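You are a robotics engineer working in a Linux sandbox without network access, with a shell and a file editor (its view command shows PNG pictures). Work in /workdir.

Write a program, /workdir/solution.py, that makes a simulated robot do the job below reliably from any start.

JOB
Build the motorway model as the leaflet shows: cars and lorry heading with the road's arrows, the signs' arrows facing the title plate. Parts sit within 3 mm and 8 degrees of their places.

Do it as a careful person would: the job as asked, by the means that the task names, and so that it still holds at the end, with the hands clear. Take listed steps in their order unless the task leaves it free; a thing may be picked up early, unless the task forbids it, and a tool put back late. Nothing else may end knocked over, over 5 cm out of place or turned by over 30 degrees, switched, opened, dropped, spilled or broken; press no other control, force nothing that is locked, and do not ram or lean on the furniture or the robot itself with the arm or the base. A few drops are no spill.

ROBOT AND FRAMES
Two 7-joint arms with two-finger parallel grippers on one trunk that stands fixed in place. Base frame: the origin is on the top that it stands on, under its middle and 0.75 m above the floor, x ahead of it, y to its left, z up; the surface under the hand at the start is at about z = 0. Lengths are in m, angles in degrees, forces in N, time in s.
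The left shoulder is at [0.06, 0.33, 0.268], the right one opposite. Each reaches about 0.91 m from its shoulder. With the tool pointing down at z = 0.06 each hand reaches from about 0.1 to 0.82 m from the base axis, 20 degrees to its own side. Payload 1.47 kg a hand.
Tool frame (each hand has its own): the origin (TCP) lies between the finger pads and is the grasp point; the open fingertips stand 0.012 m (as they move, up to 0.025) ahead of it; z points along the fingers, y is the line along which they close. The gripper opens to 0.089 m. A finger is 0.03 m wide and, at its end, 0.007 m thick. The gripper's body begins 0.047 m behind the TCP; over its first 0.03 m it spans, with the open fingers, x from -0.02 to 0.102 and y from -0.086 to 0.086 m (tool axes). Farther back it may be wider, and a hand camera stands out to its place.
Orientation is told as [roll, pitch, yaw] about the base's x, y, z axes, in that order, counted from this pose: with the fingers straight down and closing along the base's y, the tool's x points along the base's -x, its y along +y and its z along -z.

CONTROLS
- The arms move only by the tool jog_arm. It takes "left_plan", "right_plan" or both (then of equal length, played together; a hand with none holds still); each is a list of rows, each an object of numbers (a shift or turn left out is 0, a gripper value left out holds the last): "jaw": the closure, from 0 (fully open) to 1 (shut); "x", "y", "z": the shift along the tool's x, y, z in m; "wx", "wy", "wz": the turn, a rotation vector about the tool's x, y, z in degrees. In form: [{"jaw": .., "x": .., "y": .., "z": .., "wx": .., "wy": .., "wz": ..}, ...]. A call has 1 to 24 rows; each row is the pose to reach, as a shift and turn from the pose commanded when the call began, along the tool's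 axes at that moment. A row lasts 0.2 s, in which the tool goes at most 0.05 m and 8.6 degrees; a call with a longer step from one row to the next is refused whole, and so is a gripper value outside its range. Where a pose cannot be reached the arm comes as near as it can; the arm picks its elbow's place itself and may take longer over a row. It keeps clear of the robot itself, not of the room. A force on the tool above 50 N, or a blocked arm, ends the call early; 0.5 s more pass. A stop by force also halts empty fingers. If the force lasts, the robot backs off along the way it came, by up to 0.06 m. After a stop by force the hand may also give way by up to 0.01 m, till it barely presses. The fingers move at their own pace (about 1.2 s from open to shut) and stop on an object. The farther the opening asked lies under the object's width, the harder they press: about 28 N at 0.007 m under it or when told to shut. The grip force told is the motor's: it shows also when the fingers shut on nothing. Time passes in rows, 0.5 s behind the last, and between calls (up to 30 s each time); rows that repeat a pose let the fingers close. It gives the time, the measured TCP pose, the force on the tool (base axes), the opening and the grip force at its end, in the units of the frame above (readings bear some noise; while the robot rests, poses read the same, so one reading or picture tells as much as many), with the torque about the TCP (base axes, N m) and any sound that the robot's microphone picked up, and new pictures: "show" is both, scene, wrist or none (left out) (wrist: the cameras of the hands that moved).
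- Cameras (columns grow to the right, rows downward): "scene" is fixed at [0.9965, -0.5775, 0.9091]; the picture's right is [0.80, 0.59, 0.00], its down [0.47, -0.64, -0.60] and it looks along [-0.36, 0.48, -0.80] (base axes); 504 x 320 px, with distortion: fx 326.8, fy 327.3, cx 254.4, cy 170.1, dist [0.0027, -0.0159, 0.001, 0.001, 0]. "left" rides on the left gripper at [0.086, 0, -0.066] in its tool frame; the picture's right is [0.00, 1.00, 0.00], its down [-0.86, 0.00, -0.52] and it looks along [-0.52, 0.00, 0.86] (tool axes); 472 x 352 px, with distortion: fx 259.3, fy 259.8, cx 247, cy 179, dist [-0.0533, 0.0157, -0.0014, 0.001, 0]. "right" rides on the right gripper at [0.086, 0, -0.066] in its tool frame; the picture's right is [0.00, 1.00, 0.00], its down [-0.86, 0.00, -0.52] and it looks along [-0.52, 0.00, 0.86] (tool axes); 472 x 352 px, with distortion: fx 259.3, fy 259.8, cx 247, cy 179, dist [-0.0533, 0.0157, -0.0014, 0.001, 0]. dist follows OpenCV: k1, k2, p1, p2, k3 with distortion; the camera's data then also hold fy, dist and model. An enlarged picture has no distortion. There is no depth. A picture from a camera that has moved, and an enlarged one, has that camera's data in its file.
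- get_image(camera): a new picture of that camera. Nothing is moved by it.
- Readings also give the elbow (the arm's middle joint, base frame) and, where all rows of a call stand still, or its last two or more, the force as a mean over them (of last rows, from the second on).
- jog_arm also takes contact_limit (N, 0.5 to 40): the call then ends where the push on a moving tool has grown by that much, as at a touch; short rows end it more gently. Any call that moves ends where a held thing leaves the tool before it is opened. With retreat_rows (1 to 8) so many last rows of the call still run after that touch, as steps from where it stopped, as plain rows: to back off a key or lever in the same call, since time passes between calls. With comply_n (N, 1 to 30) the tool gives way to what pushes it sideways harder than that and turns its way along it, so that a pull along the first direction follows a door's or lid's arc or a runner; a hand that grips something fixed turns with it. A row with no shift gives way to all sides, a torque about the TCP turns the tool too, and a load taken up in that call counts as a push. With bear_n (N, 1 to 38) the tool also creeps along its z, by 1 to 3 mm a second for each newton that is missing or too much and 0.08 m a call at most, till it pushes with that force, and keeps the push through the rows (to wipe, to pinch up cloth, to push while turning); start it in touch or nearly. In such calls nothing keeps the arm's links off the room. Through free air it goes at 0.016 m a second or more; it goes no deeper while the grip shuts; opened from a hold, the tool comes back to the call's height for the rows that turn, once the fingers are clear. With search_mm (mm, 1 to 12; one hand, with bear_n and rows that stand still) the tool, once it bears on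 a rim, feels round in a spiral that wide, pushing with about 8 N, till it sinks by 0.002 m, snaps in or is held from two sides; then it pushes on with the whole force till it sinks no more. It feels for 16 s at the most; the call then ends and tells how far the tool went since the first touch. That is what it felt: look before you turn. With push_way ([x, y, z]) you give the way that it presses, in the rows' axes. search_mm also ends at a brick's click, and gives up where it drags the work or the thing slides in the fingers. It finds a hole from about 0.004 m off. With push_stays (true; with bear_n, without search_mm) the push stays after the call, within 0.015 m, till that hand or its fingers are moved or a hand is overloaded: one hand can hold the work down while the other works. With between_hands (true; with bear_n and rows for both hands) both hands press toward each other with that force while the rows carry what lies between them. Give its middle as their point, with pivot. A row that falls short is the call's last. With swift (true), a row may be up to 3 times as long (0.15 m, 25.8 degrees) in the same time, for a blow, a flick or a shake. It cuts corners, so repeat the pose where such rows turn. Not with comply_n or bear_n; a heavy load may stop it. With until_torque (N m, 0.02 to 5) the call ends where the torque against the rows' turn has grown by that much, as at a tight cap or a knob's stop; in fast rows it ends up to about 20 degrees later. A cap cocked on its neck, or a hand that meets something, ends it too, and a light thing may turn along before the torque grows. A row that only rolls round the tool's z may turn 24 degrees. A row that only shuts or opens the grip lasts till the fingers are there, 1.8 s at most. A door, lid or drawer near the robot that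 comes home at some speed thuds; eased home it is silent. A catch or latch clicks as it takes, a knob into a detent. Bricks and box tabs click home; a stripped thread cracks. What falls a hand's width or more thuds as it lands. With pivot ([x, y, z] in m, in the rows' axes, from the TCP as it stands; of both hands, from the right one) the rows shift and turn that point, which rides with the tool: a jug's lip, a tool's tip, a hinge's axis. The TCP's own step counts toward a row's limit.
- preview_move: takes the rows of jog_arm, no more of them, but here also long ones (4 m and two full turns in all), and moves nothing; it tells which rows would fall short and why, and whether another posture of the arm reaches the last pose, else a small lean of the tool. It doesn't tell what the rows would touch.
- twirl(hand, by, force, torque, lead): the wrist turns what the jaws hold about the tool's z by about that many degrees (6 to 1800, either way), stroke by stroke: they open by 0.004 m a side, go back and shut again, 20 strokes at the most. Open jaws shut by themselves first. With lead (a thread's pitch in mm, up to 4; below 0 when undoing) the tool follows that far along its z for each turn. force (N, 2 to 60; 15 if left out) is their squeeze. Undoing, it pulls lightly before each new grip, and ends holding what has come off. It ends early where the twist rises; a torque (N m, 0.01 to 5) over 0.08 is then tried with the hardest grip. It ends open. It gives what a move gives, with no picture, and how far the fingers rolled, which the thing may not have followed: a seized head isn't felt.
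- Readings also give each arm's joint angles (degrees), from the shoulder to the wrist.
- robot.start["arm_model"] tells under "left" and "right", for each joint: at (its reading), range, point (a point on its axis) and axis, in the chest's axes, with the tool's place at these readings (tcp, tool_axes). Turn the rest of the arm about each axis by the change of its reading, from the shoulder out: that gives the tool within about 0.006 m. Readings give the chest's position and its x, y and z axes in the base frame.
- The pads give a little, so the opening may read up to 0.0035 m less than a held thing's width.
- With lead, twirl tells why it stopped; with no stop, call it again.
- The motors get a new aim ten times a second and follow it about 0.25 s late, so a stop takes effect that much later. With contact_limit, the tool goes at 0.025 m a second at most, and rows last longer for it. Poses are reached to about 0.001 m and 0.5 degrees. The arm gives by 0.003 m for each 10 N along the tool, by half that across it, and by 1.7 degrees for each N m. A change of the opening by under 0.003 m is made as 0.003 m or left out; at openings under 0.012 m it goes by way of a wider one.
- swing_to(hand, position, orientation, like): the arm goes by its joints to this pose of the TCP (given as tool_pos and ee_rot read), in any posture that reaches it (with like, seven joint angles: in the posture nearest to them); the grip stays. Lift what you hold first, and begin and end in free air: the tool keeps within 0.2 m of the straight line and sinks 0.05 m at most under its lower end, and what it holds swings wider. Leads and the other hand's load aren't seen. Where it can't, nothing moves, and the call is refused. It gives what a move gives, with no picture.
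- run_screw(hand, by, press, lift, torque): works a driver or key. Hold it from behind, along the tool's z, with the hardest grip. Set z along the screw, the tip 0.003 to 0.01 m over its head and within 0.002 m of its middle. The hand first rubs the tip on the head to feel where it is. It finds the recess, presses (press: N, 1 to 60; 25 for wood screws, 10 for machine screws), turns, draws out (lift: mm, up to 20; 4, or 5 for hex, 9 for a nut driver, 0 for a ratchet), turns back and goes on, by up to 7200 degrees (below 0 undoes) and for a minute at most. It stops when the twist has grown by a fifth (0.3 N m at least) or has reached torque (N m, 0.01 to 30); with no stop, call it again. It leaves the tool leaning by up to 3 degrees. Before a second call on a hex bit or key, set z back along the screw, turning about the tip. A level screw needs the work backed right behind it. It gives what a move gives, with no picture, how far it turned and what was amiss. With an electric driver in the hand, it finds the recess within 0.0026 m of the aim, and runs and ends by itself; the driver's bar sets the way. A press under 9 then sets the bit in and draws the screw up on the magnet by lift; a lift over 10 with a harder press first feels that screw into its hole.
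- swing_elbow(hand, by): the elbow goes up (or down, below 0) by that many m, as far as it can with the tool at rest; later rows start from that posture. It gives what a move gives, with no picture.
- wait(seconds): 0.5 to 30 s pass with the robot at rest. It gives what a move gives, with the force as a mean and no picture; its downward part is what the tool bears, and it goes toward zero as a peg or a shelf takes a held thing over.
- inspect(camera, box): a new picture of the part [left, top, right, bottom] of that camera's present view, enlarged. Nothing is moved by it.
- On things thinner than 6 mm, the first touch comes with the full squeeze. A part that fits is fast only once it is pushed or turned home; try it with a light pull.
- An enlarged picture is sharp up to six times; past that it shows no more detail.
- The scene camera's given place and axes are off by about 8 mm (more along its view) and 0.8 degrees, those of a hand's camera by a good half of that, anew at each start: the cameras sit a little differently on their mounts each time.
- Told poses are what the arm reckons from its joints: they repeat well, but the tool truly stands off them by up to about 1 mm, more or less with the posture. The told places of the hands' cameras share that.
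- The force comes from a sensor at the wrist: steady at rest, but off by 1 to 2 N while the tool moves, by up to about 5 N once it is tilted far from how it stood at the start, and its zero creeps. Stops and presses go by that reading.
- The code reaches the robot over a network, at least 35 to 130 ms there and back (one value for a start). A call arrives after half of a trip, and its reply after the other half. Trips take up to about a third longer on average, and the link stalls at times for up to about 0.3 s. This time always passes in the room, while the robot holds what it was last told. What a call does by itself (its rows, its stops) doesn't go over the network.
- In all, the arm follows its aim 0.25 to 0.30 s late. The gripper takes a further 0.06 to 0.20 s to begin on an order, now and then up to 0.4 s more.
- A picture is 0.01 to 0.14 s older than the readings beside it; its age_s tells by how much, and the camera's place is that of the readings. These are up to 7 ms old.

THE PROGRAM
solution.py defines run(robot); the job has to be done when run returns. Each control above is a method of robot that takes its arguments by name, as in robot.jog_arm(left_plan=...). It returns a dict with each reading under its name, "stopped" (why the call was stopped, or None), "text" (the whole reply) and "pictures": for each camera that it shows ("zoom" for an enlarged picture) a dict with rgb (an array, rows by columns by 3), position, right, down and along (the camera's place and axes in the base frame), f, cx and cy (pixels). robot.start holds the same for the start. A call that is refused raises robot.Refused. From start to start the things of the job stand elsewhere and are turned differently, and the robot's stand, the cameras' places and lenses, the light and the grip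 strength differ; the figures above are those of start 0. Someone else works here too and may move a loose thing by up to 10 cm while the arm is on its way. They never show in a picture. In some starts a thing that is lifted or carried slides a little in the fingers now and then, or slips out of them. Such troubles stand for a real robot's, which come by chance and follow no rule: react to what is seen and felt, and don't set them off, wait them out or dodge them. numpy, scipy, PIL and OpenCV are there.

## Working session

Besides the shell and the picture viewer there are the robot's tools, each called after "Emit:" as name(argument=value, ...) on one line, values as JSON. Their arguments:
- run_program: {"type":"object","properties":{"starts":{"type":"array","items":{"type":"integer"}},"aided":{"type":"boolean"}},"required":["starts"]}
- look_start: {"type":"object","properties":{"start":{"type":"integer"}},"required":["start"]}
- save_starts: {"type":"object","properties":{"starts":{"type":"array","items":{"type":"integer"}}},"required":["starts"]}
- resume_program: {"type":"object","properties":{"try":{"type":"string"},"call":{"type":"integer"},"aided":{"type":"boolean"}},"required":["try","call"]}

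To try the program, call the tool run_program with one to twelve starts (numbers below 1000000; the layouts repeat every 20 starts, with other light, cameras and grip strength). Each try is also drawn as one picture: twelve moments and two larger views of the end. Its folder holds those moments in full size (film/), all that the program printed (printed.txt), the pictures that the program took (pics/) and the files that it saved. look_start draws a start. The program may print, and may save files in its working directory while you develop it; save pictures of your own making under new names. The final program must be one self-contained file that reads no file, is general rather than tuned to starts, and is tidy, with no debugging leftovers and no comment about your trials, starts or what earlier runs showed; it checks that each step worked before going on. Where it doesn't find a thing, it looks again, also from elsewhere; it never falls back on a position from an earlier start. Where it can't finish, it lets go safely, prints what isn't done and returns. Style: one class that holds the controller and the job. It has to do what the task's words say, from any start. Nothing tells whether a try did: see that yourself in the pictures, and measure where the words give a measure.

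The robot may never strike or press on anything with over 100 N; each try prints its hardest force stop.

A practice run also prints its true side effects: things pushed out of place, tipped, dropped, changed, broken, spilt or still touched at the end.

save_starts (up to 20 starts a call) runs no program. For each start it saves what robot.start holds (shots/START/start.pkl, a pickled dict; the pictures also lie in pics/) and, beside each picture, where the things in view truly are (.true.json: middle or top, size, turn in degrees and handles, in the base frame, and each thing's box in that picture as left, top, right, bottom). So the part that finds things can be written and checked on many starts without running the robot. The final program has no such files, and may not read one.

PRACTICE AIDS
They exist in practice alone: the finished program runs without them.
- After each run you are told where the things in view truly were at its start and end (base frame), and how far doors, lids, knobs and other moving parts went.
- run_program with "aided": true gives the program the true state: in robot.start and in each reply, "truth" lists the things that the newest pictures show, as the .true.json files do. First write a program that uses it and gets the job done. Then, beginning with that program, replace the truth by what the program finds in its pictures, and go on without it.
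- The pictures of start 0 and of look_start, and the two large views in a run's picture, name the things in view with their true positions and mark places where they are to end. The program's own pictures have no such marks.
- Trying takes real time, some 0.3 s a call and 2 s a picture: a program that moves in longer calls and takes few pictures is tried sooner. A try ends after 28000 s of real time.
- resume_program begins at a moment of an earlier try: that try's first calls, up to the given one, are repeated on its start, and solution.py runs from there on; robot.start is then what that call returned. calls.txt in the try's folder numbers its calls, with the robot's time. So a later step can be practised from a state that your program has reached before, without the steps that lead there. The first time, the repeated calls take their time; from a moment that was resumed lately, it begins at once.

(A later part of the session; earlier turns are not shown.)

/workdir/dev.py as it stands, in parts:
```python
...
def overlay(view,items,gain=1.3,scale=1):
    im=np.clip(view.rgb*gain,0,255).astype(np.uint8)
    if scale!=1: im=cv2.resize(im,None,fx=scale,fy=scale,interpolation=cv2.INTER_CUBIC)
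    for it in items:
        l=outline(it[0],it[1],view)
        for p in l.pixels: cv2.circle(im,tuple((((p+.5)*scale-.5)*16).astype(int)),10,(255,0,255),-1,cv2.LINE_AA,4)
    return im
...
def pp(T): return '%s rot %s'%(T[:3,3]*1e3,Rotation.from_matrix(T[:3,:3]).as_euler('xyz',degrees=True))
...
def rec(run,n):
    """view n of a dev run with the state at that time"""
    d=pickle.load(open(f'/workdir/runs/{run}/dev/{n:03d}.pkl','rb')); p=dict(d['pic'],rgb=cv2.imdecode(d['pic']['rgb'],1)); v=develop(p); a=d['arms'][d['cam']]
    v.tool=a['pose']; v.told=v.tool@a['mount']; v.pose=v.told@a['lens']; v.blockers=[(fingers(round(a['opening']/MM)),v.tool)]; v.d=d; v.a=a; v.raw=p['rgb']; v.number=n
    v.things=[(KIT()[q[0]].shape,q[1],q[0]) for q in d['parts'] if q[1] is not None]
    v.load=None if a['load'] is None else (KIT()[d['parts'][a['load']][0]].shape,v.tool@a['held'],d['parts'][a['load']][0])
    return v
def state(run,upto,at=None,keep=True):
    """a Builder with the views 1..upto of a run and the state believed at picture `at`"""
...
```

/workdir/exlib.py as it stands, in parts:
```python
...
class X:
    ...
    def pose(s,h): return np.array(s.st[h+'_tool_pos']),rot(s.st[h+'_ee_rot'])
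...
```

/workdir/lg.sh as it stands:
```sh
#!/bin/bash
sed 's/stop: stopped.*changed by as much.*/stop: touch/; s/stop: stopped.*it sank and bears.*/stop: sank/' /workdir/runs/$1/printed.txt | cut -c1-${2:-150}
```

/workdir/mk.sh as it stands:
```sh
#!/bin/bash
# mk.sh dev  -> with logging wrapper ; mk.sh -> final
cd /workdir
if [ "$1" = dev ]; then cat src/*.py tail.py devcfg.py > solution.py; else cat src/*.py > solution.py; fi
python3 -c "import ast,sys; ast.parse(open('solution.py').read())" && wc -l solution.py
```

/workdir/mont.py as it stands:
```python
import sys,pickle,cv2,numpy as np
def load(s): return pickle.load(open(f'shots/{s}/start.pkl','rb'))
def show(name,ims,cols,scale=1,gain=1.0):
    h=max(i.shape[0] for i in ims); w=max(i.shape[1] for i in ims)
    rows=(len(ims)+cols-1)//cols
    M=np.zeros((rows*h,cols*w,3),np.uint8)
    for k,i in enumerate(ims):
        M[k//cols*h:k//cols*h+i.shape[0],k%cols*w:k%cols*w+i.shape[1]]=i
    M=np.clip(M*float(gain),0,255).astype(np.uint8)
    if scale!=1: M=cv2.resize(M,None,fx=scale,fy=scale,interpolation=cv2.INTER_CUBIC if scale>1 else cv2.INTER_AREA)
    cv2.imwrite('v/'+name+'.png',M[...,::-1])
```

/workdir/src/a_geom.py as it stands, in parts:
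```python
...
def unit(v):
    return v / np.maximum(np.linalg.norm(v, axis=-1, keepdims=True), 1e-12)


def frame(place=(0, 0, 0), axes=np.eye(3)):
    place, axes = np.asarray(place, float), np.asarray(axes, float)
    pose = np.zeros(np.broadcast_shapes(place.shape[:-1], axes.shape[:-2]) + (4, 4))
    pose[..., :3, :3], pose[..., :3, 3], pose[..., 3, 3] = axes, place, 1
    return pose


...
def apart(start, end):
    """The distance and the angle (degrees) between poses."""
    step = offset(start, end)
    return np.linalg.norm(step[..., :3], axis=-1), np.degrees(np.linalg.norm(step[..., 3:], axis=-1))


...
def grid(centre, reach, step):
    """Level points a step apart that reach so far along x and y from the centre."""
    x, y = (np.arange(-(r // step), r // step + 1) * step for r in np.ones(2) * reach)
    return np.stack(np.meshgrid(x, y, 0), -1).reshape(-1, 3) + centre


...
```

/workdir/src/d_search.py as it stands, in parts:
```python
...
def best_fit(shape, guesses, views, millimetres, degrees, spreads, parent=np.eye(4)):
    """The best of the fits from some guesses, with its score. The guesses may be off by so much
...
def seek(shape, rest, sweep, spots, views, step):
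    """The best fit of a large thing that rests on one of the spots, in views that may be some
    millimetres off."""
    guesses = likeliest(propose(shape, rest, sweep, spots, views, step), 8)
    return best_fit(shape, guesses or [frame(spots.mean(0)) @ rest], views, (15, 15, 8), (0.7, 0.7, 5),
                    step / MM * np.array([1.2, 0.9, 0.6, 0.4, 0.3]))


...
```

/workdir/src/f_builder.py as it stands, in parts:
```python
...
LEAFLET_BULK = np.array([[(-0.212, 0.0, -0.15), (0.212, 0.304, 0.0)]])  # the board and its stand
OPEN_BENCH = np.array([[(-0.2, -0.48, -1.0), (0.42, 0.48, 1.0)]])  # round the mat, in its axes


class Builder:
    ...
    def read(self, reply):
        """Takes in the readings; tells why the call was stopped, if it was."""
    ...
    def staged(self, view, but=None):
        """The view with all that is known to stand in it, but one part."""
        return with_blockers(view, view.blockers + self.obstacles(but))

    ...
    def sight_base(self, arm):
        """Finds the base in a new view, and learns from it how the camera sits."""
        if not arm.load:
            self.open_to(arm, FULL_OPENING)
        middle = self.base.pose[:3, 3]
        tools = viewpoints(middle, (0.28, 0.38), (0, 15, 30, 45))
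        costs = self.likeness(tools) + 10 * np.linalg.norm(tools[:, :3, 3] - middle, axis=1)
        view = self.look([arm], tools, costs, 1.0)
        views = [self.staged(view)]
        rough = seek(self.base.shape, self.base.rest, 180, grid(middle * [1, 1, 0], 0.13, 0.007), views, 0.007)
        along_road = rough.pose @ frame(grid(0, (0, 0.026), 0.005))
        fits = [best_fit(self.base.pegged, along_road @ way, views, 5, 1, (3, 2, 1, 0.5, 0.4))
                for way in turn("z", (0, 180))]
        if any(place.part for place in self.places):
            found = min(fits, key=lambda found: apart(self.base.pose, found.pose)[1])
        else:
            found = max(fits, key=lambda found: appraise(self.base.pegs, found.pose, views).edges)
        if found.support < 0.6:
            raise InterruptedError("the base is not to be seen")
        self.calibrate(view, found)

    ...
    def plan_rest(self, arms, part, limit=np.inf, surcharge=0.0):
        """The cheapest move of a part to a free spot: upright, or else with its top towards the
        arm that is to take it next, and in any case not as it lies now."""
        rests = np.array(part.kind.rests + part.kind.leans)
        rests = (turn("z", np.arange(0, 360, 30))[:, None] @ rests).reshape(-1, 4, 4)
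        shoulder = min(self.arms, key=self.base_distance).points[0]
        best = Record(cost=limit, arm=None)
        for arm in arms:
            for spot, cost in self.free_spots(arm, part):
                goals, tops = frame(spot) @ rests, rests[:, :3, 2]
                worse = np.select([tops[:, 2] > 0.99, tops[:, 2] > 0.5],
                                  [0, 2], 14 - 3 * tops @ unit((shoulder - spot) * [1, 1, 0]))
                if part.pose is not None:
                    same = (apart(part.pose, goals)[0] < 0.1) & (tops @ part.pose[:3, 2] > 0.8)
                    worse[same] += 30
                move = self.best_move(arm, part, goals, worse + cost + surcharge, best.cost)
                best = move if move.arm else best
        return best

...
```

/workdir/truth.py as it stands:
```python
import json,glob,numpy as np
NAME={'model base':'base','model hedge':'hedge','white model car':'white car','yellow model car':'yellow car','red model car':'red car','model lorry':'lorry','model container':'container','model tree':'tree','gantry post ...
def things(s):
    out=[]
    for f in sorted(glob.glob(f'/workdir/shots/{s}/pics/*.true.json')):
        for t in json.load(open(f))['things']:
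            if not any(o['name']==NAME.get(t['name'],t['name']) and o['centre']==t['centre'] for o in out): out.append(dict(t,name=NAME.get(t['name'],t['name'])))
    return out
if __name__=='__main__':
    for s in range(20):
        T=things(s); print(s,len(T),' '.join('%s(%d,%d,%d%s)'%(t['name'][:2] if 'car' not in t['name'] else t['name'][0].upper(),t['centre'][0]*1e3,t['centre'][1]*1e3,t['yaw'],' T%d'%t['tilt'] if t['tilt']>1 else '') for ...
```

```bash
cd /workdir; for r in 011_start40 011_start44; do echo == $r; ./lg.sh $r 200 | grep -v "^-- call\|^ cal\|^ base sup\|^  ways" | awk '/Setback|False|STAGE|find |refused|search|left its|doubt|#.*bear/ || /plan/' ; done; grep -h "==\|!!\|Giving\|Error" fk/16.txt fk/t{0,1,5,6,10,15}.txt | cut -c1-200; cat > endv.py <<'E'
from dev import *
ims=[]
for run in sys.argv[1:]:
    N=sorted(int(f[-7:-4]) for f in glob.glob(f'/workdir/runs/{run}/dev/[0-9]*.pkl'))
    ims+=[overlay(rec(run,n),[],1.4,1.4) for n in N[-2:]]
show('a',ims,2)
E
python3 endv.py 011_start40 011_start44
```

```text
== 011_start40
 find 21 views 122s: hedge 304,236,168/0, hedge 383,232,3/0, hedge 438,328,9/0, white car 609,179,-168/0, yellow car 587,326,29/0, red car 704,66,-179/89, lorry 459,511,44/0, container 708,287,-1/89, 
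Setback: no pose to go to
Setback: no pose to go to
t181 p25 plan hedge left cost 1.1 w16 tilt 0>0  0.7s
t207 p28 plan hedge left cost 1.0 w16 tilt 0>0  0.3s
t231 p31 plan hedge left cost 3.7 w16 tilt 0>0  0.3s
  #132 jog_arm {'bear_n': 9.0} z 50.9 F [-3.7, 2.4, 9.2] stop: None
t260 p34 plan white car left cost 1.0 w18 tilt 0>0  0.2s
t288 p37 plan yellow car left cost 0.9 w18 tilt 0>0  0.2s
t333 p44 plan red car left cost 16.0 w44 tilt 0>64 STAGE (423.9 256.9 9.2 | 0.0 -25.0 -60.0) 0.8s
t360 p47 plan red car left cost 1.3 w18 tilt 0>0  0.0s
t390 p50 plan lorry left cost 3.3 w24 tilt 14>15  0.4s
  #238 jog_arm {'bear_n': 9.0} z 52.5 F [-4.2, 2.5, 9.5] stop: None
t426 p54 plan container left cost 14.9 w61 tilt 0>65 STAGE (444.9 255.3 10.9 | 0.0 25.0 120.0) 0.9s
 find 1 views 1s: container 445,253,122/0
t464 p58 plan container left cost 0.7 w23 tilt 0>0  0.1s
t487 p61 plan tree left cost 0.2 w34 tilt 0>0  0.6s
t514 p64 plan tree left cost 0.3 w34 tilt 0>0  0.3s
t538 p67 plan tree left cost 5.3 w34 tilt 47>29  0.2s
t565 p70 plan post right cost 1.4 w12 tilt 0>0  0.3s
t597 p73 plan post right cost 2.7 w12 tilt 0>0  0.2s
t624 p76 plan beam right cost 0.5 w15 tilt 0>0  0.3s
Setback: no pose to go to
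t654 p80 plan blue sign right cost 0.5 w3 tilt 1>0  0.3s
 find 1 views 0s: green sign 455,-362,11/2
Setback: the green sign does not lie as it did
t688 p85 plan green sign right cost 0.5 w3 tilt 2>0  0.3s
t714 p88 plan orange sign right cost 0.4 w3 tilt 2>0  0.2s
t739 p91 plan lamp right cost 1.1 w3 tilt 0>0  0.4s
t762 p94 plan lamp right cost 0.4 w3 tilt 0>0  0.1s
== 011_start44
Setback: the base is not to be seen
 find 22 views 111s: hedge 286,-61,28/0, hedge 432,-43,106/0, hedge 365,57,42/0, white car 671,-21,77/0, yellow car 669,-173,-125/0, red car 462,121,-9/0, lorry 389,154,-116/5, container 505,-114,168/
Setback: no pose to go to
Setback: no pose to go to
t179 p27 plan hedge right cost 0.9 w16 tilt 0>0  0.8s
t205 p30 plan hedge right cost 1.2 w16 tilt 0>0  0.4s
t231 p33 plan hedge right cost 4.2 w16 tilt 0>0  0.3s
t263 p37 plan white car right cost 1.3 w18 tilt 0>0  0.2s
  #160 jog_arm {'bear_n': 9.0} z 54.1 F [-1.5, 0.9, 8.8] stop: None
t295 p40 plan yellow car right cost 1.0 w18 tilt 0>0  0.2s
  #179 jog_arm {'bear_n': 9.0} z 53.5 F [-2.0, 0.7, 10.1] stop: None
  #188 jog_arm {'bear_n': 9.0} z 52.9 F [-1.5, -0.1, 8.1] stop: None
t342 p46 plan red car right cost 1.5 w18 tilt 0>0  0.2s
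t369 p49 plan lorry right cost 2.3 w24 tilt 6>0  0.4s
t398 p52 plan container right cost 0.8 w23 tilt 0>0  0.3s
t422 p55 plan tree right cost 0.2 w34 tilt 0>0  1.0s
t449 p58 plan tree right cost 0.7 w34 tilt 15>15  0.3s
t474 p61 plan tree right cost 6.1 w34 tilt 47>29  0.7s
t501 p64 plan post right cost 1.5 w12 tilt 15>15  0.3s
t530 p67 plan post right cost 22.5 w12 tilt 39>38 STAGE (514.8 -81.3 18.6 | -180.0 84.0 30.0) 0.3s
  refused swing_to it found no way there; nothing moved
Setback: the right arm did not get there: it found no way there; nothing moved
t545 p69 plan post right cost 17.8 w12 tilt -1>39 STAGE (421.0 52.3 18.6 | 180.0 84.0 60.0) 0.0s
t562 p72 plan post left cost 8.3 w12 tilt 35>59  0.1s
t598 p75 plan beam right cost 2.1 w15 tilt 0>0  0.3s
  #387 jog_arm {'bear_n': 9.0} z 117.4 F [0.6, 0.3, 3.8] stop: None
t638 p79 plan blue sign right cost 0.6 w3 tilt 0>0  0.2s
t664 p82 plan green sign right cost 0.9 w3 tilt 0>0  0.2s
t699 p87 plan orange sign right cost 0.5 w3 tilt 0>0  0.2s
t722 p90 plan lamp right cost 1.4 w3 tilt 0>0  0.5s
t745 p93 plan lamp right cost 0.7 w3 tilt 0>0  0.1s
== layout 16 home 18 robot t 547 cpu 176 pics 88 calls 360 [] flipped steps 93
== layout 0 home 19 robot t 634 cpu 171 pics 112 calls 428 [] flipped steps 26
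== layout 1 home 19 robot t 587 cpu 169 pics 95 calls 384 [] flipped steps 128
== layout 5 home 19 robot t 614 cpu 186 pics 109 calls 414 [] flipped steps 92
Giving up: the hedge does not get to its place
== layout 6 home 2 robot t 467 cpu 154 pics 80 calls 331 [] flipped steps 92
Giving up: the hedge does not get to its place
== layout 10 home 2 robot t 498 cpu 216 pics 102 calls 374 [] flipped steps 92
   !! right link hits leaflet ball 3 gap 45
== layout 15 home 19 robot t 555 cpu 193 pics 97 calls 378 ['right link hits leaflet ball 3 gap 45'] flipped steps 26
```

View /workdir/v/a.png

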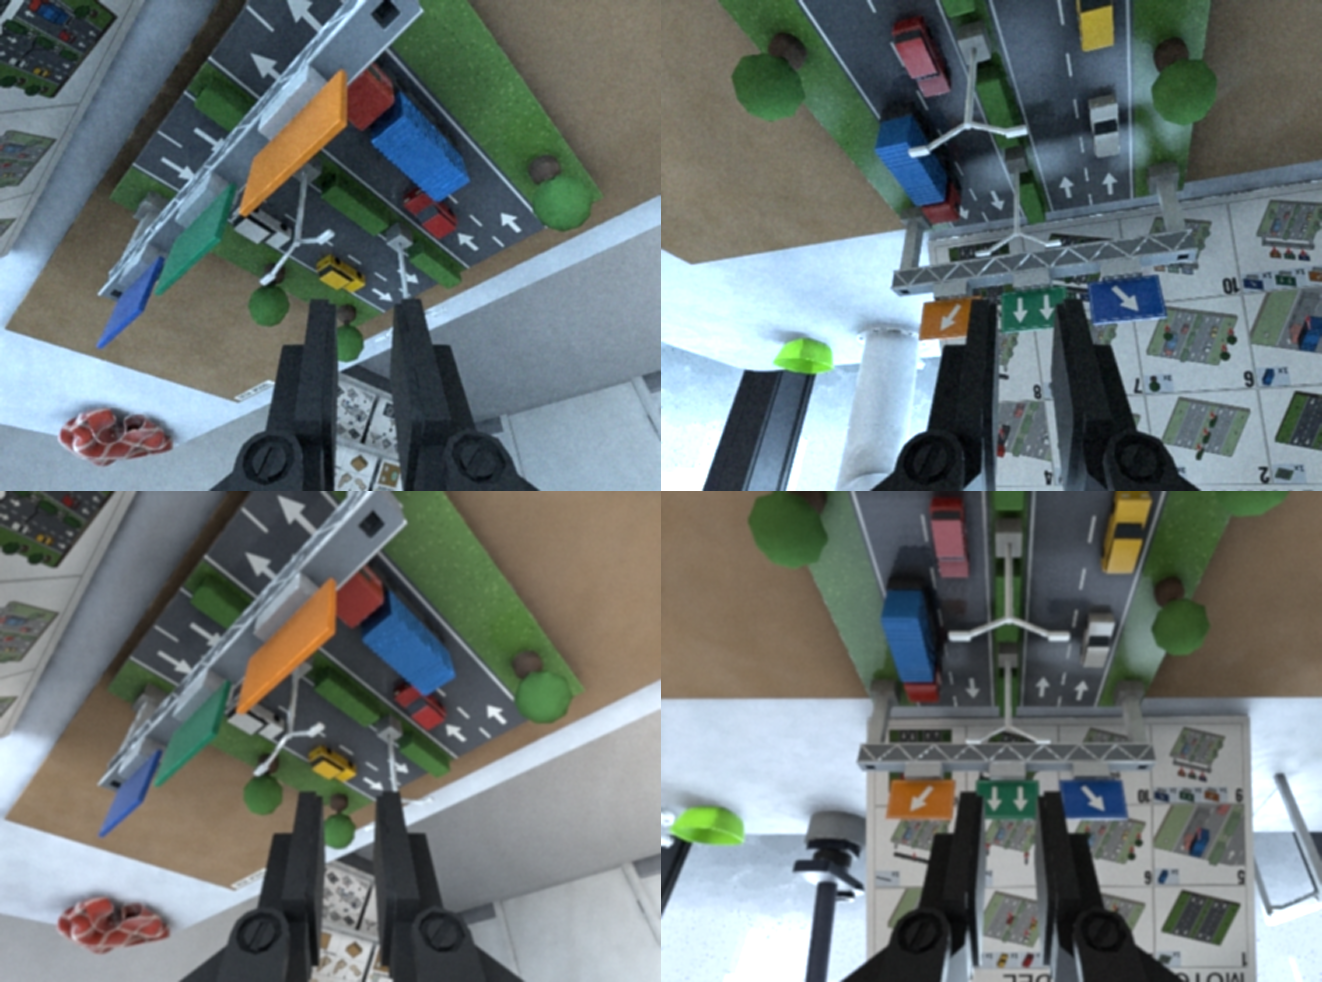

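```bash
cd /workdir && ./lg.sh 011_start44 150 | head -14; for k in t6 t10; do echo == $k; grep -v "^ cal\| base sup" fk/$k.txt | cut -c1-170 | head -75; done
```

```text
 leaf 0.48 (324.0 -352.7 2.0 | 60.0 0.0 90.4) mat (511.8 -315.5 6.0 | 0.0 0.0 0.4)
 cal right sup 0.85 (505.0 -295.7 22.0 | -0.0 0.0 89.7) (-0.1 1.7 -1.5 | -0.1 0.2 0.2)
 cal right sup 0.87 (502.2 -299.8 22.0 | 0.0 -0.0 89.7) (0.3 -1.7 -5.2 | -0.2 0.2 0.2)
 cal right sup 0.85 (502.1 -299.8 22.0 | 0.0 0.0 90.0) (-1.0 -1.6 -5.3 | -0.1 0.4 -0.0)
 cal right sup 0.87 (502.1 -299.9 22.0 | -0.0 0.0 90.0) (-1.1 -1.8 -5.4 | -0.2 0.4 -0.0)
 cal left sup 0.87 (502.1 -299.9 22.0 | -0.0 0.0 90.0) (1.0 1.0 5.5 | -0.1 0.0 0.4)
Setback: the base is not to be seen
 cal left sup 0.86 (502.5 -300.0 22.0 | -0.0 0.0 90.0) (0.4 1.7 5.5 | -0.1 -0.1 0.3)
 cal left sup 0.88 (502.7 -300.1 22.0 | -0.0 0.0 90.1) (0.0 1.9 5.4 | -0.0 -0.1 0.3)
 cal left sup 0.87 (502.8 -300.1 22.0 | -0.0 0.0 90.1) (0.1 1.7 5.4 | -0.0 -0.0 0.3)
 mat 0.38 (522.7 -300.0 6.0 | 0.0 0.0 0.2) leaf (327.2 -356.1 2.0 | 60.0 0.0 90.6)
-- call 36 real 203
 mat 0.40 (522.7 -299.9 6.0 | 0.0 0.0 0.1) leaf (327.2 -356.1 2.0 | 60.0 0.0 90.6)
 find 22 views 111s: hedge 286,-61,28/0, hedge 432,-43,106/0, hedge 365,57,42/0, white car 671,-21,77/0, yellow car 669,-173,-125/0, red car 462,121,-
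== t6
 leaf 0.66 (305.5 -42.1 2.0 | 60.0 0.0 84.3) mat (531.8 4.3 6.0 | 0.0 0.0 0.1)
 mat 0.46 (521.8 14.1 6.0 | 0.0 0.0 -0.0) leaf (307.4 -41.0 2.0 | 60.0 0.0 84.3)
 mat 0.55 (521.9 -49.9 6.0 | 0.0 0.0 -0.0) leaf (307.4 -41.0 2.0 | 60.0 0.0 84.3)
 find 22 views 80s: hedge 285,263,58/0, hedge 458,146,102/0, hedge 468,266,-1/0, white car 688,90,-46/12, yellow car 674,346,152/0, red car 552,407,-163/89, lorry 407,399
  ways 0.89/up1/m0.00 0.89/up0/m0.00 0.89/up0/m0.00 0.89/up-1/m-1.00 [16, 11, 10]
 recheck p23 0.86 (0.1 0.1 0.1 | 0.0 -0.0 -0.8)
  ways 0.88/up1/m0.00 0.88/up0/m0.00 0.88/up0/m-1.00 0.88/up-1/m-1.00 [23, 16, 11, 10]
Setback: no pose to go to
 ident hedge 1 looks (285.0 263.1 0.1 | -0.0 0.1 58.0)
  ways 0.86/up1/m0.00 0.86/up0/m0.00 0.86/up0/m0.00 0.86/up-1/m-1.00 [16, 15, 2, 12]
 recheck p24 0.90 (-0.1 0.0 0.1 | 0.0 -0.1 0.3)
  ways 0.89/up1/m0.00 0.89/up0/m-1.00 0.89/up0/m0.00 0.89/up-1/m-1.00 [24, 16, 15, 2]
 recheck p25 0.89 (0.4 0.0 0.1 | -0.0 0.0 -0.1)
  ways 0.89/up1/m0.00 0.89/up0/m-1.00 0.89/up0/m-1.00 0.89/up-1/m-1.00 [25, 24, 16, 15]
 ident hedge 2 looks (458.0 147.0 5.9 | -0.0 0.1 103.0)
  ways 0.86/up1/m0.00 0.86/up0/m0.00 0.86/up0/m0.00 0.86/up-1/m-1.00 [24, 16, 12, 15]
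 recheck p26 0.90 (-0.0 -0.2 0.0 | 0.0 0.1 0.6)
  ways 0.86/up1/m0.00 0.87/up0/m0.00 0.87/up0/m-1.00 0.87/up-1/m-1.00 [26, 24, 16, 12]
 recheck p27 0.90 (-0.0 -0.1 0.0 | 0.0 0.0 -0.2)
  ways 0.88/up1/m0.00 0.88/up0/m-1.00 0.88/up0/m-1.00 0.88/up-1/m-1.00 [26, 27, 24, 16]
 ident hedge 2 looks (469.1 265.9 6.0 | 0.1 -0.0 -1.0)
t120 p28 plan hedge left cost 1.1 w16 tilt 0>0  0.6s
 recheck p28 0.89 (0.1 -0.1 0.1 | 0.0 -0.1 -0.1)
   ~~ dropped hedge [ 351.38  -102.776   16.   ] rot [180.      0.     -1.581]
 load w0.0 firm 0.03 slid 0.27 (0.0 0.0 0.0 | 0.0 0.0 0.0)
Setback: the hedge has slipped out of the fingers
 find 2 views 2s: hedge 351,-102,-1/0
  ways 0.76/up1/m0.00 0.76/up0/m0.00 0.76/up0/m0.00 0.75/up-1/m0.32 [31, 30]
 ident hedge 0 looks (351.1 -102.7 15.8 | -180.0 0.2 178.6)
t147 p32 plan hedge right cost 1.7 w16 tilt 15>15  0.5s
 recheck p32 0.89 (-0.0 0.2 -0.0 | -0.1 0.0 -0.1)
 load w15.0 firm 0.80 slid 0.81 (0.0 -0.1 -0.1 | 0.0 -0.0 0.0)
 lowered -0.2 [ 0. -0.]
 let go [ 0.  -0.  -0.2]
 sits hedge True home 0.64 (0.1 -0.2 -0.0 | 0.1 0.0 -0.3) other 0.58 (0.9 -0.7 0.5 | -0.0 1.0 1.6)
t169 p35 plan hedge right cost 4.4 w16 tilt 14>15  0.5s
 recheck p35 0.90 (-0.2 0.1 -0.0 | 0.1 -0.1 -0.0)
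 load w15.0 firm 0.61 slid 0.60 (0.0 -0.0 -0.0 | -0.1 -0.0 0.0)
 lowered -0.2 [ 0.1 -0. ]
 let go [ 0.1 -0.  -0.2]
 sits hedge True home 0.60 (0.2 -0.1 -0.0 | 0.1 0.0 -0.6) other 0.54 (-0.7 0.7 9.6 | -4.7 -1.8 0.8)
t192 p38 plan hedge right cost 22.1 w56 tilt 0>0 STAGE (621.8 -269.9 22.0 | 180.0 0.0 120.0) 1.4s
 recheck p38 0.85 (-0.3 -0.2 -0.3 | -0.1 0.5 0.6)
 load w55.0 firm 0.85 slid 0.86 (-0.0 0.0 0.1 | 0.1 0.0 0.1)
 lowered -0.2 [ 0. -0.]
 let go [ 0.  -0.  -0.2]
 recheck p40 0.85 (0.1 -0.0 -0.1 | -0.0 -0.2 0.0)
t213 p41 plan hedge right cost 28.8 w16 tilt 0>0 STAGE (461.8 -249.9 22.0 | 180.0 0.0 150.0) 0.7s
 recheck p41 0.83 (-0.1 -0.1 -0.2 | -0.1 0.2 -0.1)
 load w15.0 firm 0.81 slid 0.81 (-0.0 0.1 0.0 | -0.1 -0.0 0.0)
 lowered -0.1 [-0. -0.]
 let go [-0.  -0.  -0.1]
 recheck p43 0.82 (0.0 -0.0 -0.2 | -0.3 -0.0 -0.1)
t235 p44 plan hedge right cost 38.6 w16 tilt 0>0 STAGE (621.8 -269.9 22.0 | 180.0 0.0 180.0) 0.7s
 recheck p44 0.82 (-0.1 -0.0 0.1 | 0.1 -0.0 0.1)
 load w15.0 firm 0.81 slid 0.81 (-0.0 0.1 -0.0 | 0.1 -0.0 0.0)
 lowered -0.2 [ 0.1 -0. ]
 let go [ 0.1 -0.  -0.2]
 recheck p46 0.83 (-0.0 0.1 -0.2 | -0.2 0.1 -0.1)
t254 p47 plan hedge right cost 48.7 w16 tilt 0>0 STAGE (461.8 -249.9 22.0 | 180.0 0.0 150.0) 0.7s
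 recheck p47 0.82 (0.1 -0.0 -0.1 | -0.0 -0.0 0.0)
 load w15.0 firm 0.81 slid 0.81 (-0.0 0.1 0.0 | -0.1 -0.0 0.0)
 lowered 0.3 [-0. -0.]
 let go [-0.  -0.   0.3]
 recheck p49 0.83 (0.1 -0.1 0.0 | -0.1 -0.0 -0.1)
t272 p50 plan hedge right cost 58.6 w16 tilt 0>0 STAGE (621.8 -269.9 22.0 | 180.0 0.0 180.0) 0.6s
 recheck p50 0.82 (-0.0 -0.1 0.0 | -0.0 0.0 0.2)
 load w15.0 firm 0.82 slid 0.82 (-0.0 0.3 -0.0 | 0.1 -0.0 -0.0)
 lowered -0.2 [-0. -0.]
 let go [-0.  -0.  -0.2]
 recheck p52 0.82 (-0.1 -0.2 -0.3 | -0.3 0.1 -0.1)
t291 p53 plan hedge right cost 68.7 w16 tilt 0>0 STAGE (461.8 -249.9 22.0 | 180.0 0.0 150.0) 0.7s
 recheck p53 0.82 (0.1 -0.1 -0.1 | 0.0 0.0 0.0)
 load w15.0 firm 0.82 slid 0.81 (-0.0 0.3 0.0 | 0.1 -0.0 0.0)
 lowered -0.1 [0. 0.]
== t10
 leaf 0.67 (317.8 -33.0 2.0 | 60.0 0.0 86.7) mat (530.6 15.8 6.0 | 0.0 0.0 -0.1)
   ~~ moved lorry [455.661 456.301   0.   ] rot [   0.    0. -179.]
 mat 0.49 (521.9 0.0 6.0 | 0.0 0.0 -0.0) leaf (313.1 -38.5 2.0 | 60.0 0.0 86.9)
   ~~ moved container [564.299 201.285   6.   ] rot [  0.   0. 139.]
 mat 0.53 (522.0 -0.1 6.0 | 0.0 0.0 -0.0) leaf (313.1 -38.5 2.0 | 60.0 0.0 86.9)
 find 22 views 98s: hedge 373,194,-2/0, hedge 447,309,71/0, hedge 349,288,24/12, white car 483,206,-3/0, yellow car 686,225,-133/13, red car 597,437,163/1, lorry 455,456,
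   ~~ moved orange sign [ 542.678 -441.883    0.   ] rot [   0.       0.    -174.408]
 find 15 views 5s: container 564,201,138/0
  ways 0.86/up1/m0.00 0.86/up0/m0.00 0.87/up0/m0.00 0.86/up-1/m-1.00 [16, 13, 31, 32]
 recheck p38 0.84 (0.3 0.2 0.5 | 0.1 0.3 0.2)
  ways 0.85/up1/m0.00 0.85/up0/m0.00 0.85/up0/m-1.00 0.85/up-1/m-1.00 [38, 16, 13, 31]
Setback: no pose to go to
 ident hedge 1 looks (373.1 195.0 6.0 | 0.0 -0.1 -2.0)
  ways 0.87/up1/m0.00 0.87/up0/m0.00 0.87/up0/m0.00 0.87/up-1/m-1.00 [35, 33, 14, 13]
 recheck p39 0.90 (0.2 0.1 0.2 | -0.0 -0.1 -0.1)
  ways 0.88/up1/m0.00 0.88/up0/m0.00 0.88/up0/m-1.00 0.88/up-1/m-1.00 [39, 35, 33, 14]
 recheck p40 0.90 (-0.3 -0.1 0.0 | 0.0 -0.0 0.2)
  ways 0.89/up1/m0.00 0.89/up0/m-1.00 0.89/up0/m-1.00 0.89/up-1/m-1.00 [40, 39, 35, 33]
 ident hedge 2 looks (447.0 309.1 6.0 | -0.0 0.0 71.1)
  ways 0.85/up1/m0.00 0.85/up0/m0.00 0.85/up0/m-1.00 0.85/up-1/m-1.00 [40, 38, 39, 35]
Setback: no pose to go to
 ident hedge 0 looks (351.9 288.1 4.3 | -5.0 -11.6 24.5)
t142 p41 plan hedge left cost 1.0 w16 tilt 0>0  0.5s
 recheck p41 0.90 (0.0 0.0 0.1 | 0.0 -0.0 -0.1)
 load w15.0 firm 0.74 slid 0.74 (0.0 -0.2 -0.0 | 0.0 -0.0 0.1)
 lowered -0.1 [-0.1 -0. ]
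 let go [-0.1 -0.  -0.1]
 sits hedge False home 0.57 (0.2 0.1 -0.1 | -0.1 0.0 -0.9) other 0.67 (0.8 1.6 8.1 | -1.5 1.0 0.1)
 sits hedge True home 0.80 (-0.1 0.1 0.1 | -0.1 0.0 -0.0) other 0.79 (-0.9 0.9 1.0 | 0.3 0.5 0.4)
t168 p45 plan hedge left cost 1.2 w16 tilt 0>0  0.1s
 recheck p45 0.89 (-0.0 -0.2 0.2 | -0.2 0.1 -0.0)
   ~~ dropped hedge [679.508 -68.263  22.   ] rot [180.      0.    -93.505]
 load w0.0 firm 0.22 slid 0.35 (0.0 0.0 0.0 | 0.0 0.0 0.0)
Setback: the hedge has slipped out of the fingers
 find 2 views 3s: hedge -
 find 5 views 7s: hedge 679,-68,86/0
  ways 0.79/up1/m0.00 0.79/up0/m0.00 0.78/up0/m0.00 0.79/up-1/m0.00 [51, 50, 52, 49]
 recheck p54 0.80 (-0.2 -0.2 0.1 | 0.2 1.1 -0.2)
  ways 0.80/up1/m0.00 0.80/up0/m0.00 0.79/up0/m0.00 0.80/up-1/m0.33 [54, 51, 50, 52]
 ident hedge 1 looks (679.5 -68.2 22.0 | -179.8 -0.4 -93.5)
t212 p55 plan hedge left cost 3.3 w16 tilt 15>15  0.3s
 recheck p55 0.89 (-0.0 0.0 0.1 | -0.2 -0.7 -0.0)
 load w15.0 firm 0.72 slid 0.78 (0.0 -0.2 -0.2 | -0.1 0.0 0.0)
 lowered -0.2 [ 0.1 -0. ]
 let go [ 0.1 -0.  -0.2]
 sits hedge True home 0.54 (0.3 -0.1 -0.0 | 0.1 0.0 -0.7) other 0.51 (1.5 -0.0 -0.1 | -0.7 0.7 -179.9)
t234 p58 plan hedge left cost 19.6 w16 tilt 15>15 STAGE (402.0 159.9 22.0 | 180.0 0.0 -0.0) 0.8s
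 recheck p58 0.81 (0.1 -0.1 0.2 | -0.1 -0.5 0.1)
 load w15.0 firm 0.78 slid 0.81 (-0.0 0.1 -0.1 | 0.1 0.0 -0.0)
 lowered -0.2 [-0.  0.]
 let go [-0.   0.  -0.2]
 recheck p60 0.80 (-0.0 0.1 -0.0 | 0.1 -0.0 -0.0)
t255 p61 plan hedge left cost 30.2 w16 tilt 0>0 STAGE (402.0 279.9 22.0 | 180.0 0.0 30.0) 0.9s
 recheck p61 0.83 (0.0 -0.1 -0.4 | 0.1 -0.0 0.2)
 load w15.0 firm 0.81 slid 0.81 (0.0 -0.2 0.1 | 0.2 0.0 -0.0)
 lowered -0.1 [-0. -0.]
 let go [-0.  -0.  -0.1]
 recheck p63 0.82 (-0.0 0.1 -0.4 | 0.1 -0.0 0.1)
t273 p64 plan hedge left cost 38.7 w16 tilt 0>0 STAGE (402.0 159.9 22.0 | 180.0 0.0 -0.0) 0.8s
 recheck p64 0.82 (0.1 -0.0 0.1 | 0.2 -0.0 -0.2)
 load w15.0 firm 0.81 slid 0.81 (0.0 -0.0 0.1 | 0.0 0.0 0.0)
 lowered -0.1 [-0. -0.]
 let go [-0.  -0.  -0.1]
 recheck p66 0.83 (0.1 0.1 -0.4 | 0.1 -0.0 0.1)
t291 p67 plan hedge left cost 50.1 w16 tilt 0>0 STAGE (402.0 279.9 22.0 | 180.0 0.0 30.0) 1.1s
 recheck p67 0.82 (-0.1 0.1 0.2 | 0.2 0.0 -0.1)
 load w15.0 firm 0.81 slid 0.81 (0.0 -0.2 0.0 | -0.1 0.0 -0.0)
 lowered -0.2 [0.  0.1]
 let go [ 0.   0.1 -0.2]
 recheck p69 0.82 (0.0 0.2 -0.4 | 0.2 -0.0 0.1)
t310 p70 plan hedge left cost 58.7 w16 tilt 0>0 STAGE (402.0 159.9 22.0 | 180.0 0.0 30.0) 0.8s
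 recheck p70 0.82 (-0.2 -0.0 -0.0 | -0.0 0.0 -0.1)
 load w15.0 firm 0.81 slid 0.81 (0.0 -0.2 0.0 | -0.0 0.0 -0.0)
 lowered -0.1 [-0.1  0.1]
 let go [-0.1  0.1 -0.1]
```

```bash
cd /workdir && grep -v "^ cal\| base sup" fk/16.txt | cut -c1-170 | head -32; python3 - <<'E'
from truth import things
for t in things(16):
    if t['name']=='hedge': print(t)
E
```

```text
 leaf 0.67 (297.0 14.1 2.0 | 60.0 0.0 87.3) mat (538.9 -12.7 6.0 | 0.0 0.0 -0.1)
 mat 0.45 (521.9 -1.2 6.0 | 0.0 0.0 -0.0) leaf (303.6 16.5 2.0 | 60.0 0.0 87.1)
 mat 0.53 (522.2 0.0 6.0 | 0.0 0.0 -0.0) leaf (303.6 16.5 2.0 | 60.0 0.0 87.1)
 find 23 views 87s: hedge 384,180,146/0, hedge 425,253,160/0, hedge 346,258,136/0, white car 584,262,-13/0, yellow car 568,396,81/0, red car 545,453,32/9, lorry 422,460,1
  ways 0.86/up1/m0.00 0.86/up0/m0.00 0.86/up0/m0.00 0.85/up-1/m-1.00 [14, 12, 2, 13]
 recheck p24 0.90 (-0.7 0.2 0.6 | 0.2 0.1 0.8)
  ways 0.87/up1/m0.00 0.87/up0/m-1.00 0.87/up0/m0.00 0.87/up-1/m-1.00 [24, 14, 12, 2]
Setback: no pose to go to
 ident hedge 1 looks (384.0 180.1 6.0 | -0.3 -0.1 146.9)
  ways 0.86/up1/m0.00 0.86/up0/m-1.00 0.86/up0/m0.00 0.86/up-1/m-1.00 [24, 14, 12, 13]
Setback: no pose to go to
 ident hedge 0 looks (425.0 253.0 6.0 | 0.0 -0.0 160.8)
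  ways 0.86/up1/m0.00 0.86/up0/m-1.00 0.86/up0/m0.00 0.86/up-1/m-1.00 [24, 12, 16, 13]
Setback: no pose to go to
 ident hedge 0 looks (346.0 258.0 -0.1 | 0.2 0.5 136.2)
t100 p25 plan hedge right cost 1.0 w16 tilt 0>0  0.3s
 recheck p25 0.90 (0.1 -0.0 0.3 | 0.3 0.2 0.2)
 load w15.0 firm 0.74 slid 0.79 (0.1 -0.2 -0.1 | 0.1 0.0 0.0)
 lowered -0.2 [ 0. -0.]
 let go [ 0.  -0.  -0.2]
 sits hedge True home 0.62 (0.1 0.0 -0.1 | -0.0 -0.0 -0.5) other 0.63 (0.2 0.2 -0.4 | -0.6 0.4 179.4)
t121 p28 plan hedge right cost 1.0 w16 tilt 0>0  0.1s
 recheck p28 0.90 (0.1 0.1 0.0 | -0.0 0.0 0.3)
 load w15.0 firm 0.74 slid 0.79 (0.1 -0.1 -0.0 | 0.1 0.1 -0.0)
 lowered -0.1 [ 0. -0.]
 let go [ 0.  -0.  -0.1]
 sits hedge True home 0.59 (0.1 0.0 -0.1 | -0.1 0.0 -0.4) other 0.59 (0.2 0.1 -0.3 | -0.6 1.2 179.4)
t142 p31 plan hedge right cost 1.9 w16 tilt 0>0  0.2s
 recheck p31 0.90 (0.1 0.2 0.1 | -0.3 -0.5 -0.2)
 load w15.0 firm 0.79 slid 0.82 (0.1 -0.3 -0.0 | 0.2 0.0 0.1)
 lowered -0.2 [-0.  0.]
 let go [-0.   0.  -0.2]
{'name': 'hedge', 'centre': [0.384, 0.18, 0.014], 'size': [0.016, 0.056, 0.016], 'yaw': -33.0, 'tilt': 0, 'foot_top_z': [0.006, 0.022], 'box': [237, 102, 273, 132]}
{'name': 'hedge', 'centre': [0.346, 0.258, 0.008], 'size': [0.016, 0.056, 0.016], 'yaw': -44.0, 'tilt': 90, 'foot_top_z': [0.0, 0.016], 'box': [289, 83, 331, 97]}
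{'name': 'hedge', 'centre': [0.425, 0.253, 0.014], 'size': [0.016, 0.056, 0.016], 'yaw': -19.0, 'tilt': 0, 'foot_top_z': [0.006, 0.022], 'box': [283, 131, 320, 153]}
```

```bash
cd /workdir && python3 - <<'E'
p='src/f_builder.py'; s=open(p).read()
def rep(a,b,n=1):
    global s
    assert s.count(a)==n,(a,s.count(a)); s=s.replace(a,b)
rep("""OPEN_BENCH = np.array([[(-0.2, -0.48, -1.0), (0.42, 0.48, 1.0)]])  # round the mat, in its axes
""","""OPEN_BENCH = np.array([[(-0.2, -0.48, -1.0), (0.42, 0.48, 1.0)],  # round the mat, in its axes
                       [(-0.32, -0.36, -1.0), (0.0, 0.48, 1.0)]])
""")
rep("""                worse = np.select([tops[:, 2] > 0.99, tops[:, 2] > 0.5],
                                  [0, 2], 14 - 3 * tops @ unit((shoulder - spot) * [1, 1, 0]))
                if part.pose is not None:
                    same = (apart(part.pose, goals)[0] < 0.1) & (tops @ part.pose[:3, 2] > 0.8)
                    worse[same] += 30
""","""                worse = np.select([tops[:, 2] > 0.99, tops[:, 2] > 0.5, tops[:, 2] < -0.5], [0, 2, 40],
                                  14 - 3 * tops @ unit((shoulder - spot) * [1, 1, 0]))
                if part.pose is not None:
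                    worse += 30 * ((apart(part.pose, goals)[0] < 0.1) & (tops @ part.pose[:3, 2] > 0.8))
                    worse += 8 * part.stagings * (tops[:, 2] < min(part.pose[2, 2] + 0.3, 0.5))
""")
open(p,'w').write(s)
E
cat > t1.py <<'E'
from dev import *
run='011_start44'
b=state(run,7,at=7); v=b.views[-1]; views=[b.staged(v)]; middle=b.base.pose[:3,3]; t=time.time()
rough=seek(b.base.shape,b.base.rest,180,grid(middle*[1,1,0],.13,.007),views,.007); print(pp(rough.pose),rough.score,time.time()-t)
f=best_fit(b.base.pegged,[b.base.pose],views,5,1,(3,2,1,.5,.4)); print(pp(f.pose),f.support,f.score)
show('a',[overlay(v,[(b.base.pegged,P)],1.4,1.4) for P in (rough.pose,f.pose)],2)
E
python3 t1.py
```

```text
[ 459.642 -299.087   22.131] rot [-0.193  0.005 90.114] 0.4156142355256106 0.714226245880127
[ 503.822 -299.017   22.188] rot [-0.003  0.055 90.035] 0.8676864494384985 0.6314386813424502
```

View /workdir/v/a.png

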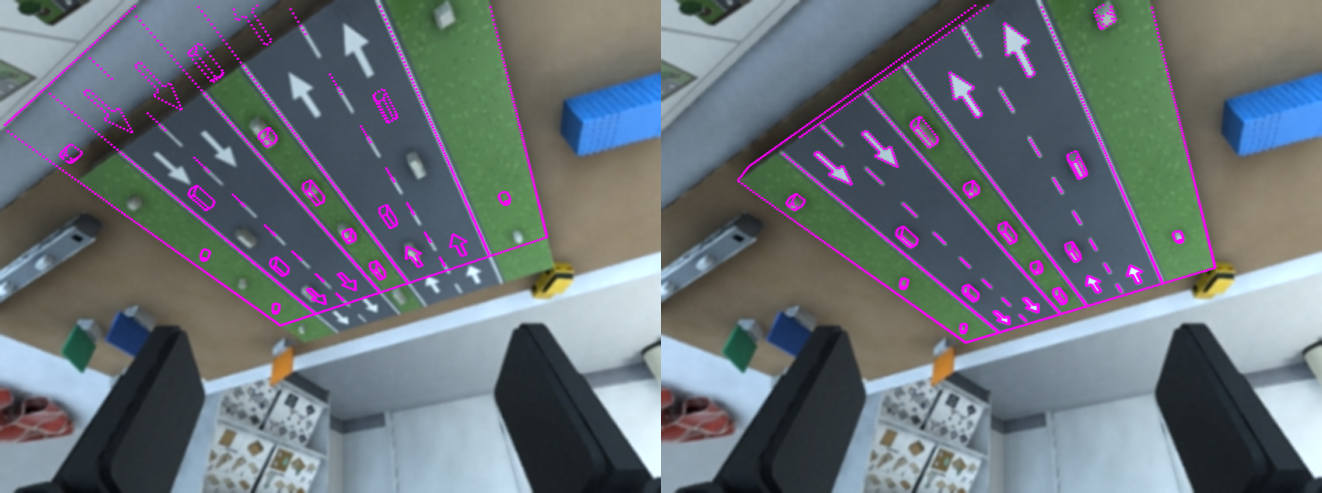

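```bash
cd /workdir && python3 - <<'E'
p='src/f_builder.py'; s=open(p).read()
def rep(a,b,n=1):
    global s
    assert s.count(a)==n,(a,s.count(a)); s=s.replace(a,b)
rep("""        along_road = rough.pose @ frame(grid(0, (0, 0.026), 0.005))
        fits = [best_fit(self.base.pegged, along_road @ way, views, 5, 1, (3, 2, 1, 0.5, 0.4))
""","""        along_road = rough.pose @ frame(grid(0, (0, 0.06), 0.007))
        rough = best_fit(self.base.shape, [self.base.pose, *along_road], views, 5, 1, (4, 3, 2, 1, 0.6))
        fits = [best_fit(self.base.pegged, [rough.pose @ way], views, 5, 1, (3, 2, 1, 0.5, 0.4))
""")
open(p,'w').write(s)
E
cat > t1.py <<'E'
from dev import *
for run in ('010_start28','010_start29','011_start40','011_start44'):
  for n in range(2,10):
    b=state(run,n,at=n); v=b.views[-1]; b.look=lambda *a:v; b.open_to=lambda *a:0; b.calibrate=lambda view,f:print(run,n,pp(f.pose),'%.2f'%f.support)
    try: b.sight_base(v.arm)
    except InterruptedError as e: print(run,n,e)
E
python3 t1.py; ./mk.sh dev; (OMP_NUM_THREADS=1 nohup nice -n 19 sh -c 'python3 fake.py 16 > fk/16.txt 2>&1; for k in 6 10; do python3 fake.py $k 1 1 > fk/t$k.txt 2>&1; done; for k in 2 3 7 8 9 11 12 13 14; do python3 fake.py $k 1.5 2 > fk/t$k.txt 2>&1; done' > /dev/null 2>&1 &)
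```

```text
010_start28 2 [ 498.54  -297.445   22.104] rot [ 0.203  0.206 90.387] 0.85
010_start28 3 [ 506.653 -299.193   21.969] rot [ 0.11   0.112 90.284] 0.84
010_start28 4 [ 502.307 -300.484   21.364] rot [-0.237  0.202 90.155] 0.84
010_start28 5 [ 502.125 -300.529   21.876] rot [-0.045 -0.115 89.936] 0.83
010_start28 6 [ 506.194 -303.038   17.672] rot [-0.197  0.433 89.909] 0.83
010_start28 7 [ 507.878 -290.028   18.662] rot [ 0.26   0.053 89.714] 0.80
010_start28 8 [ 503.009 -311.14    22.72 ] rot [ 0.148 -0.087 89.758] 0.82
010_start28 9 [ 513.247 -301.306   21.19 ] rot [-0.16  -0.013 89.873] 0.83
010_start29 2 [511.657   0.774  19.402] rot [ 0.153 -0.049 90.591] 0.88
010_start29 3 [495.97    8.468  21.794] rot [ 0.158 -0.061 90.616] 0.85
010_start29 4 [502.242  -0.128  21.563] rot [ 0.131 -0.292 90.266] 0.85
010_start29 5 [501.748  -0.153  21.956] rot [-0.098  0.036 89.976] 0.86
010_start29 6 [505.312   2.669  21.182] rot [ 0.139 -0.819 90.296] 0.88
010_start29 7 [501.824   0.177  21.66 ] rot [-0.108  0.148 90.003] 0.86
010_start29 8 [502.353  -0.183  21.907] rot [ 0.069 -0.056 90.081] 0.85
010_start29 9 [502.361   0.596  21.946] rot [ 0.082  0.009 89.992] 0.86
011_start40 2 [500.202   4.338  26.654] rot [-0.182 -0.082 90.172] 0.86
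011_start40 3 [504.845   3.464  22.383] rot [-0.065  0.135 90.229] 0.85
011_start40 4 [501.853   0.418  21.861] rot [-0.167  0.027 90.077] 0.84
011_start40 5 [501.358   0.654  21.922] rot [ 0.126  0.03  89.957] 0.85
011_start40 6 [498.107  -2.677  24.289] rot [-0.302  0.32  90.065] 0.86
011_start40 7 [502.168   0.073  22.262] rot [ 0.103  0.01  89.886] 0.89
011_start40 8 [501.477  -0.303  22.049] rot [ 0.054 -0.053 89.837] 0.87
011_start40 9 [501.95   -0.207  22.167] rot [ 0.098  0.05  89.869] 0.87
011_start44 2 [ 505.439 -296.453   19.23 ] rot [-0.134  0.242 89.695] 0.85
011_start44 3 [ 504.129 -304.215   21.995] rot [ 0.133 -0.03  89.619] 0.87
011_start44 4 [ 502.291 -300.045   21.675] rot [ 0.188  0.237 89.758] 0.85
011_start44 5 [ 502.471 -300.255   21.594] rot [-0.194  0.061 89.999] 0.87
011_start44 6 [ 502.814 -302.172   27.427] rot [-0.017  0.144 90.394] 0.87
011_start44 7 [ 503.823 -299.018   22.187] rot [-0.004  0.055 90.035] 0.87
011_start44 8 [ 503.481 -302.006   22.062] rot [ 0.096  0.234 89.982] 0.86
011_start44 9 [ 503.703 -300.887   22.124] rot [-0.042  0.21  90.038] 0.88
2146 solution.py
```

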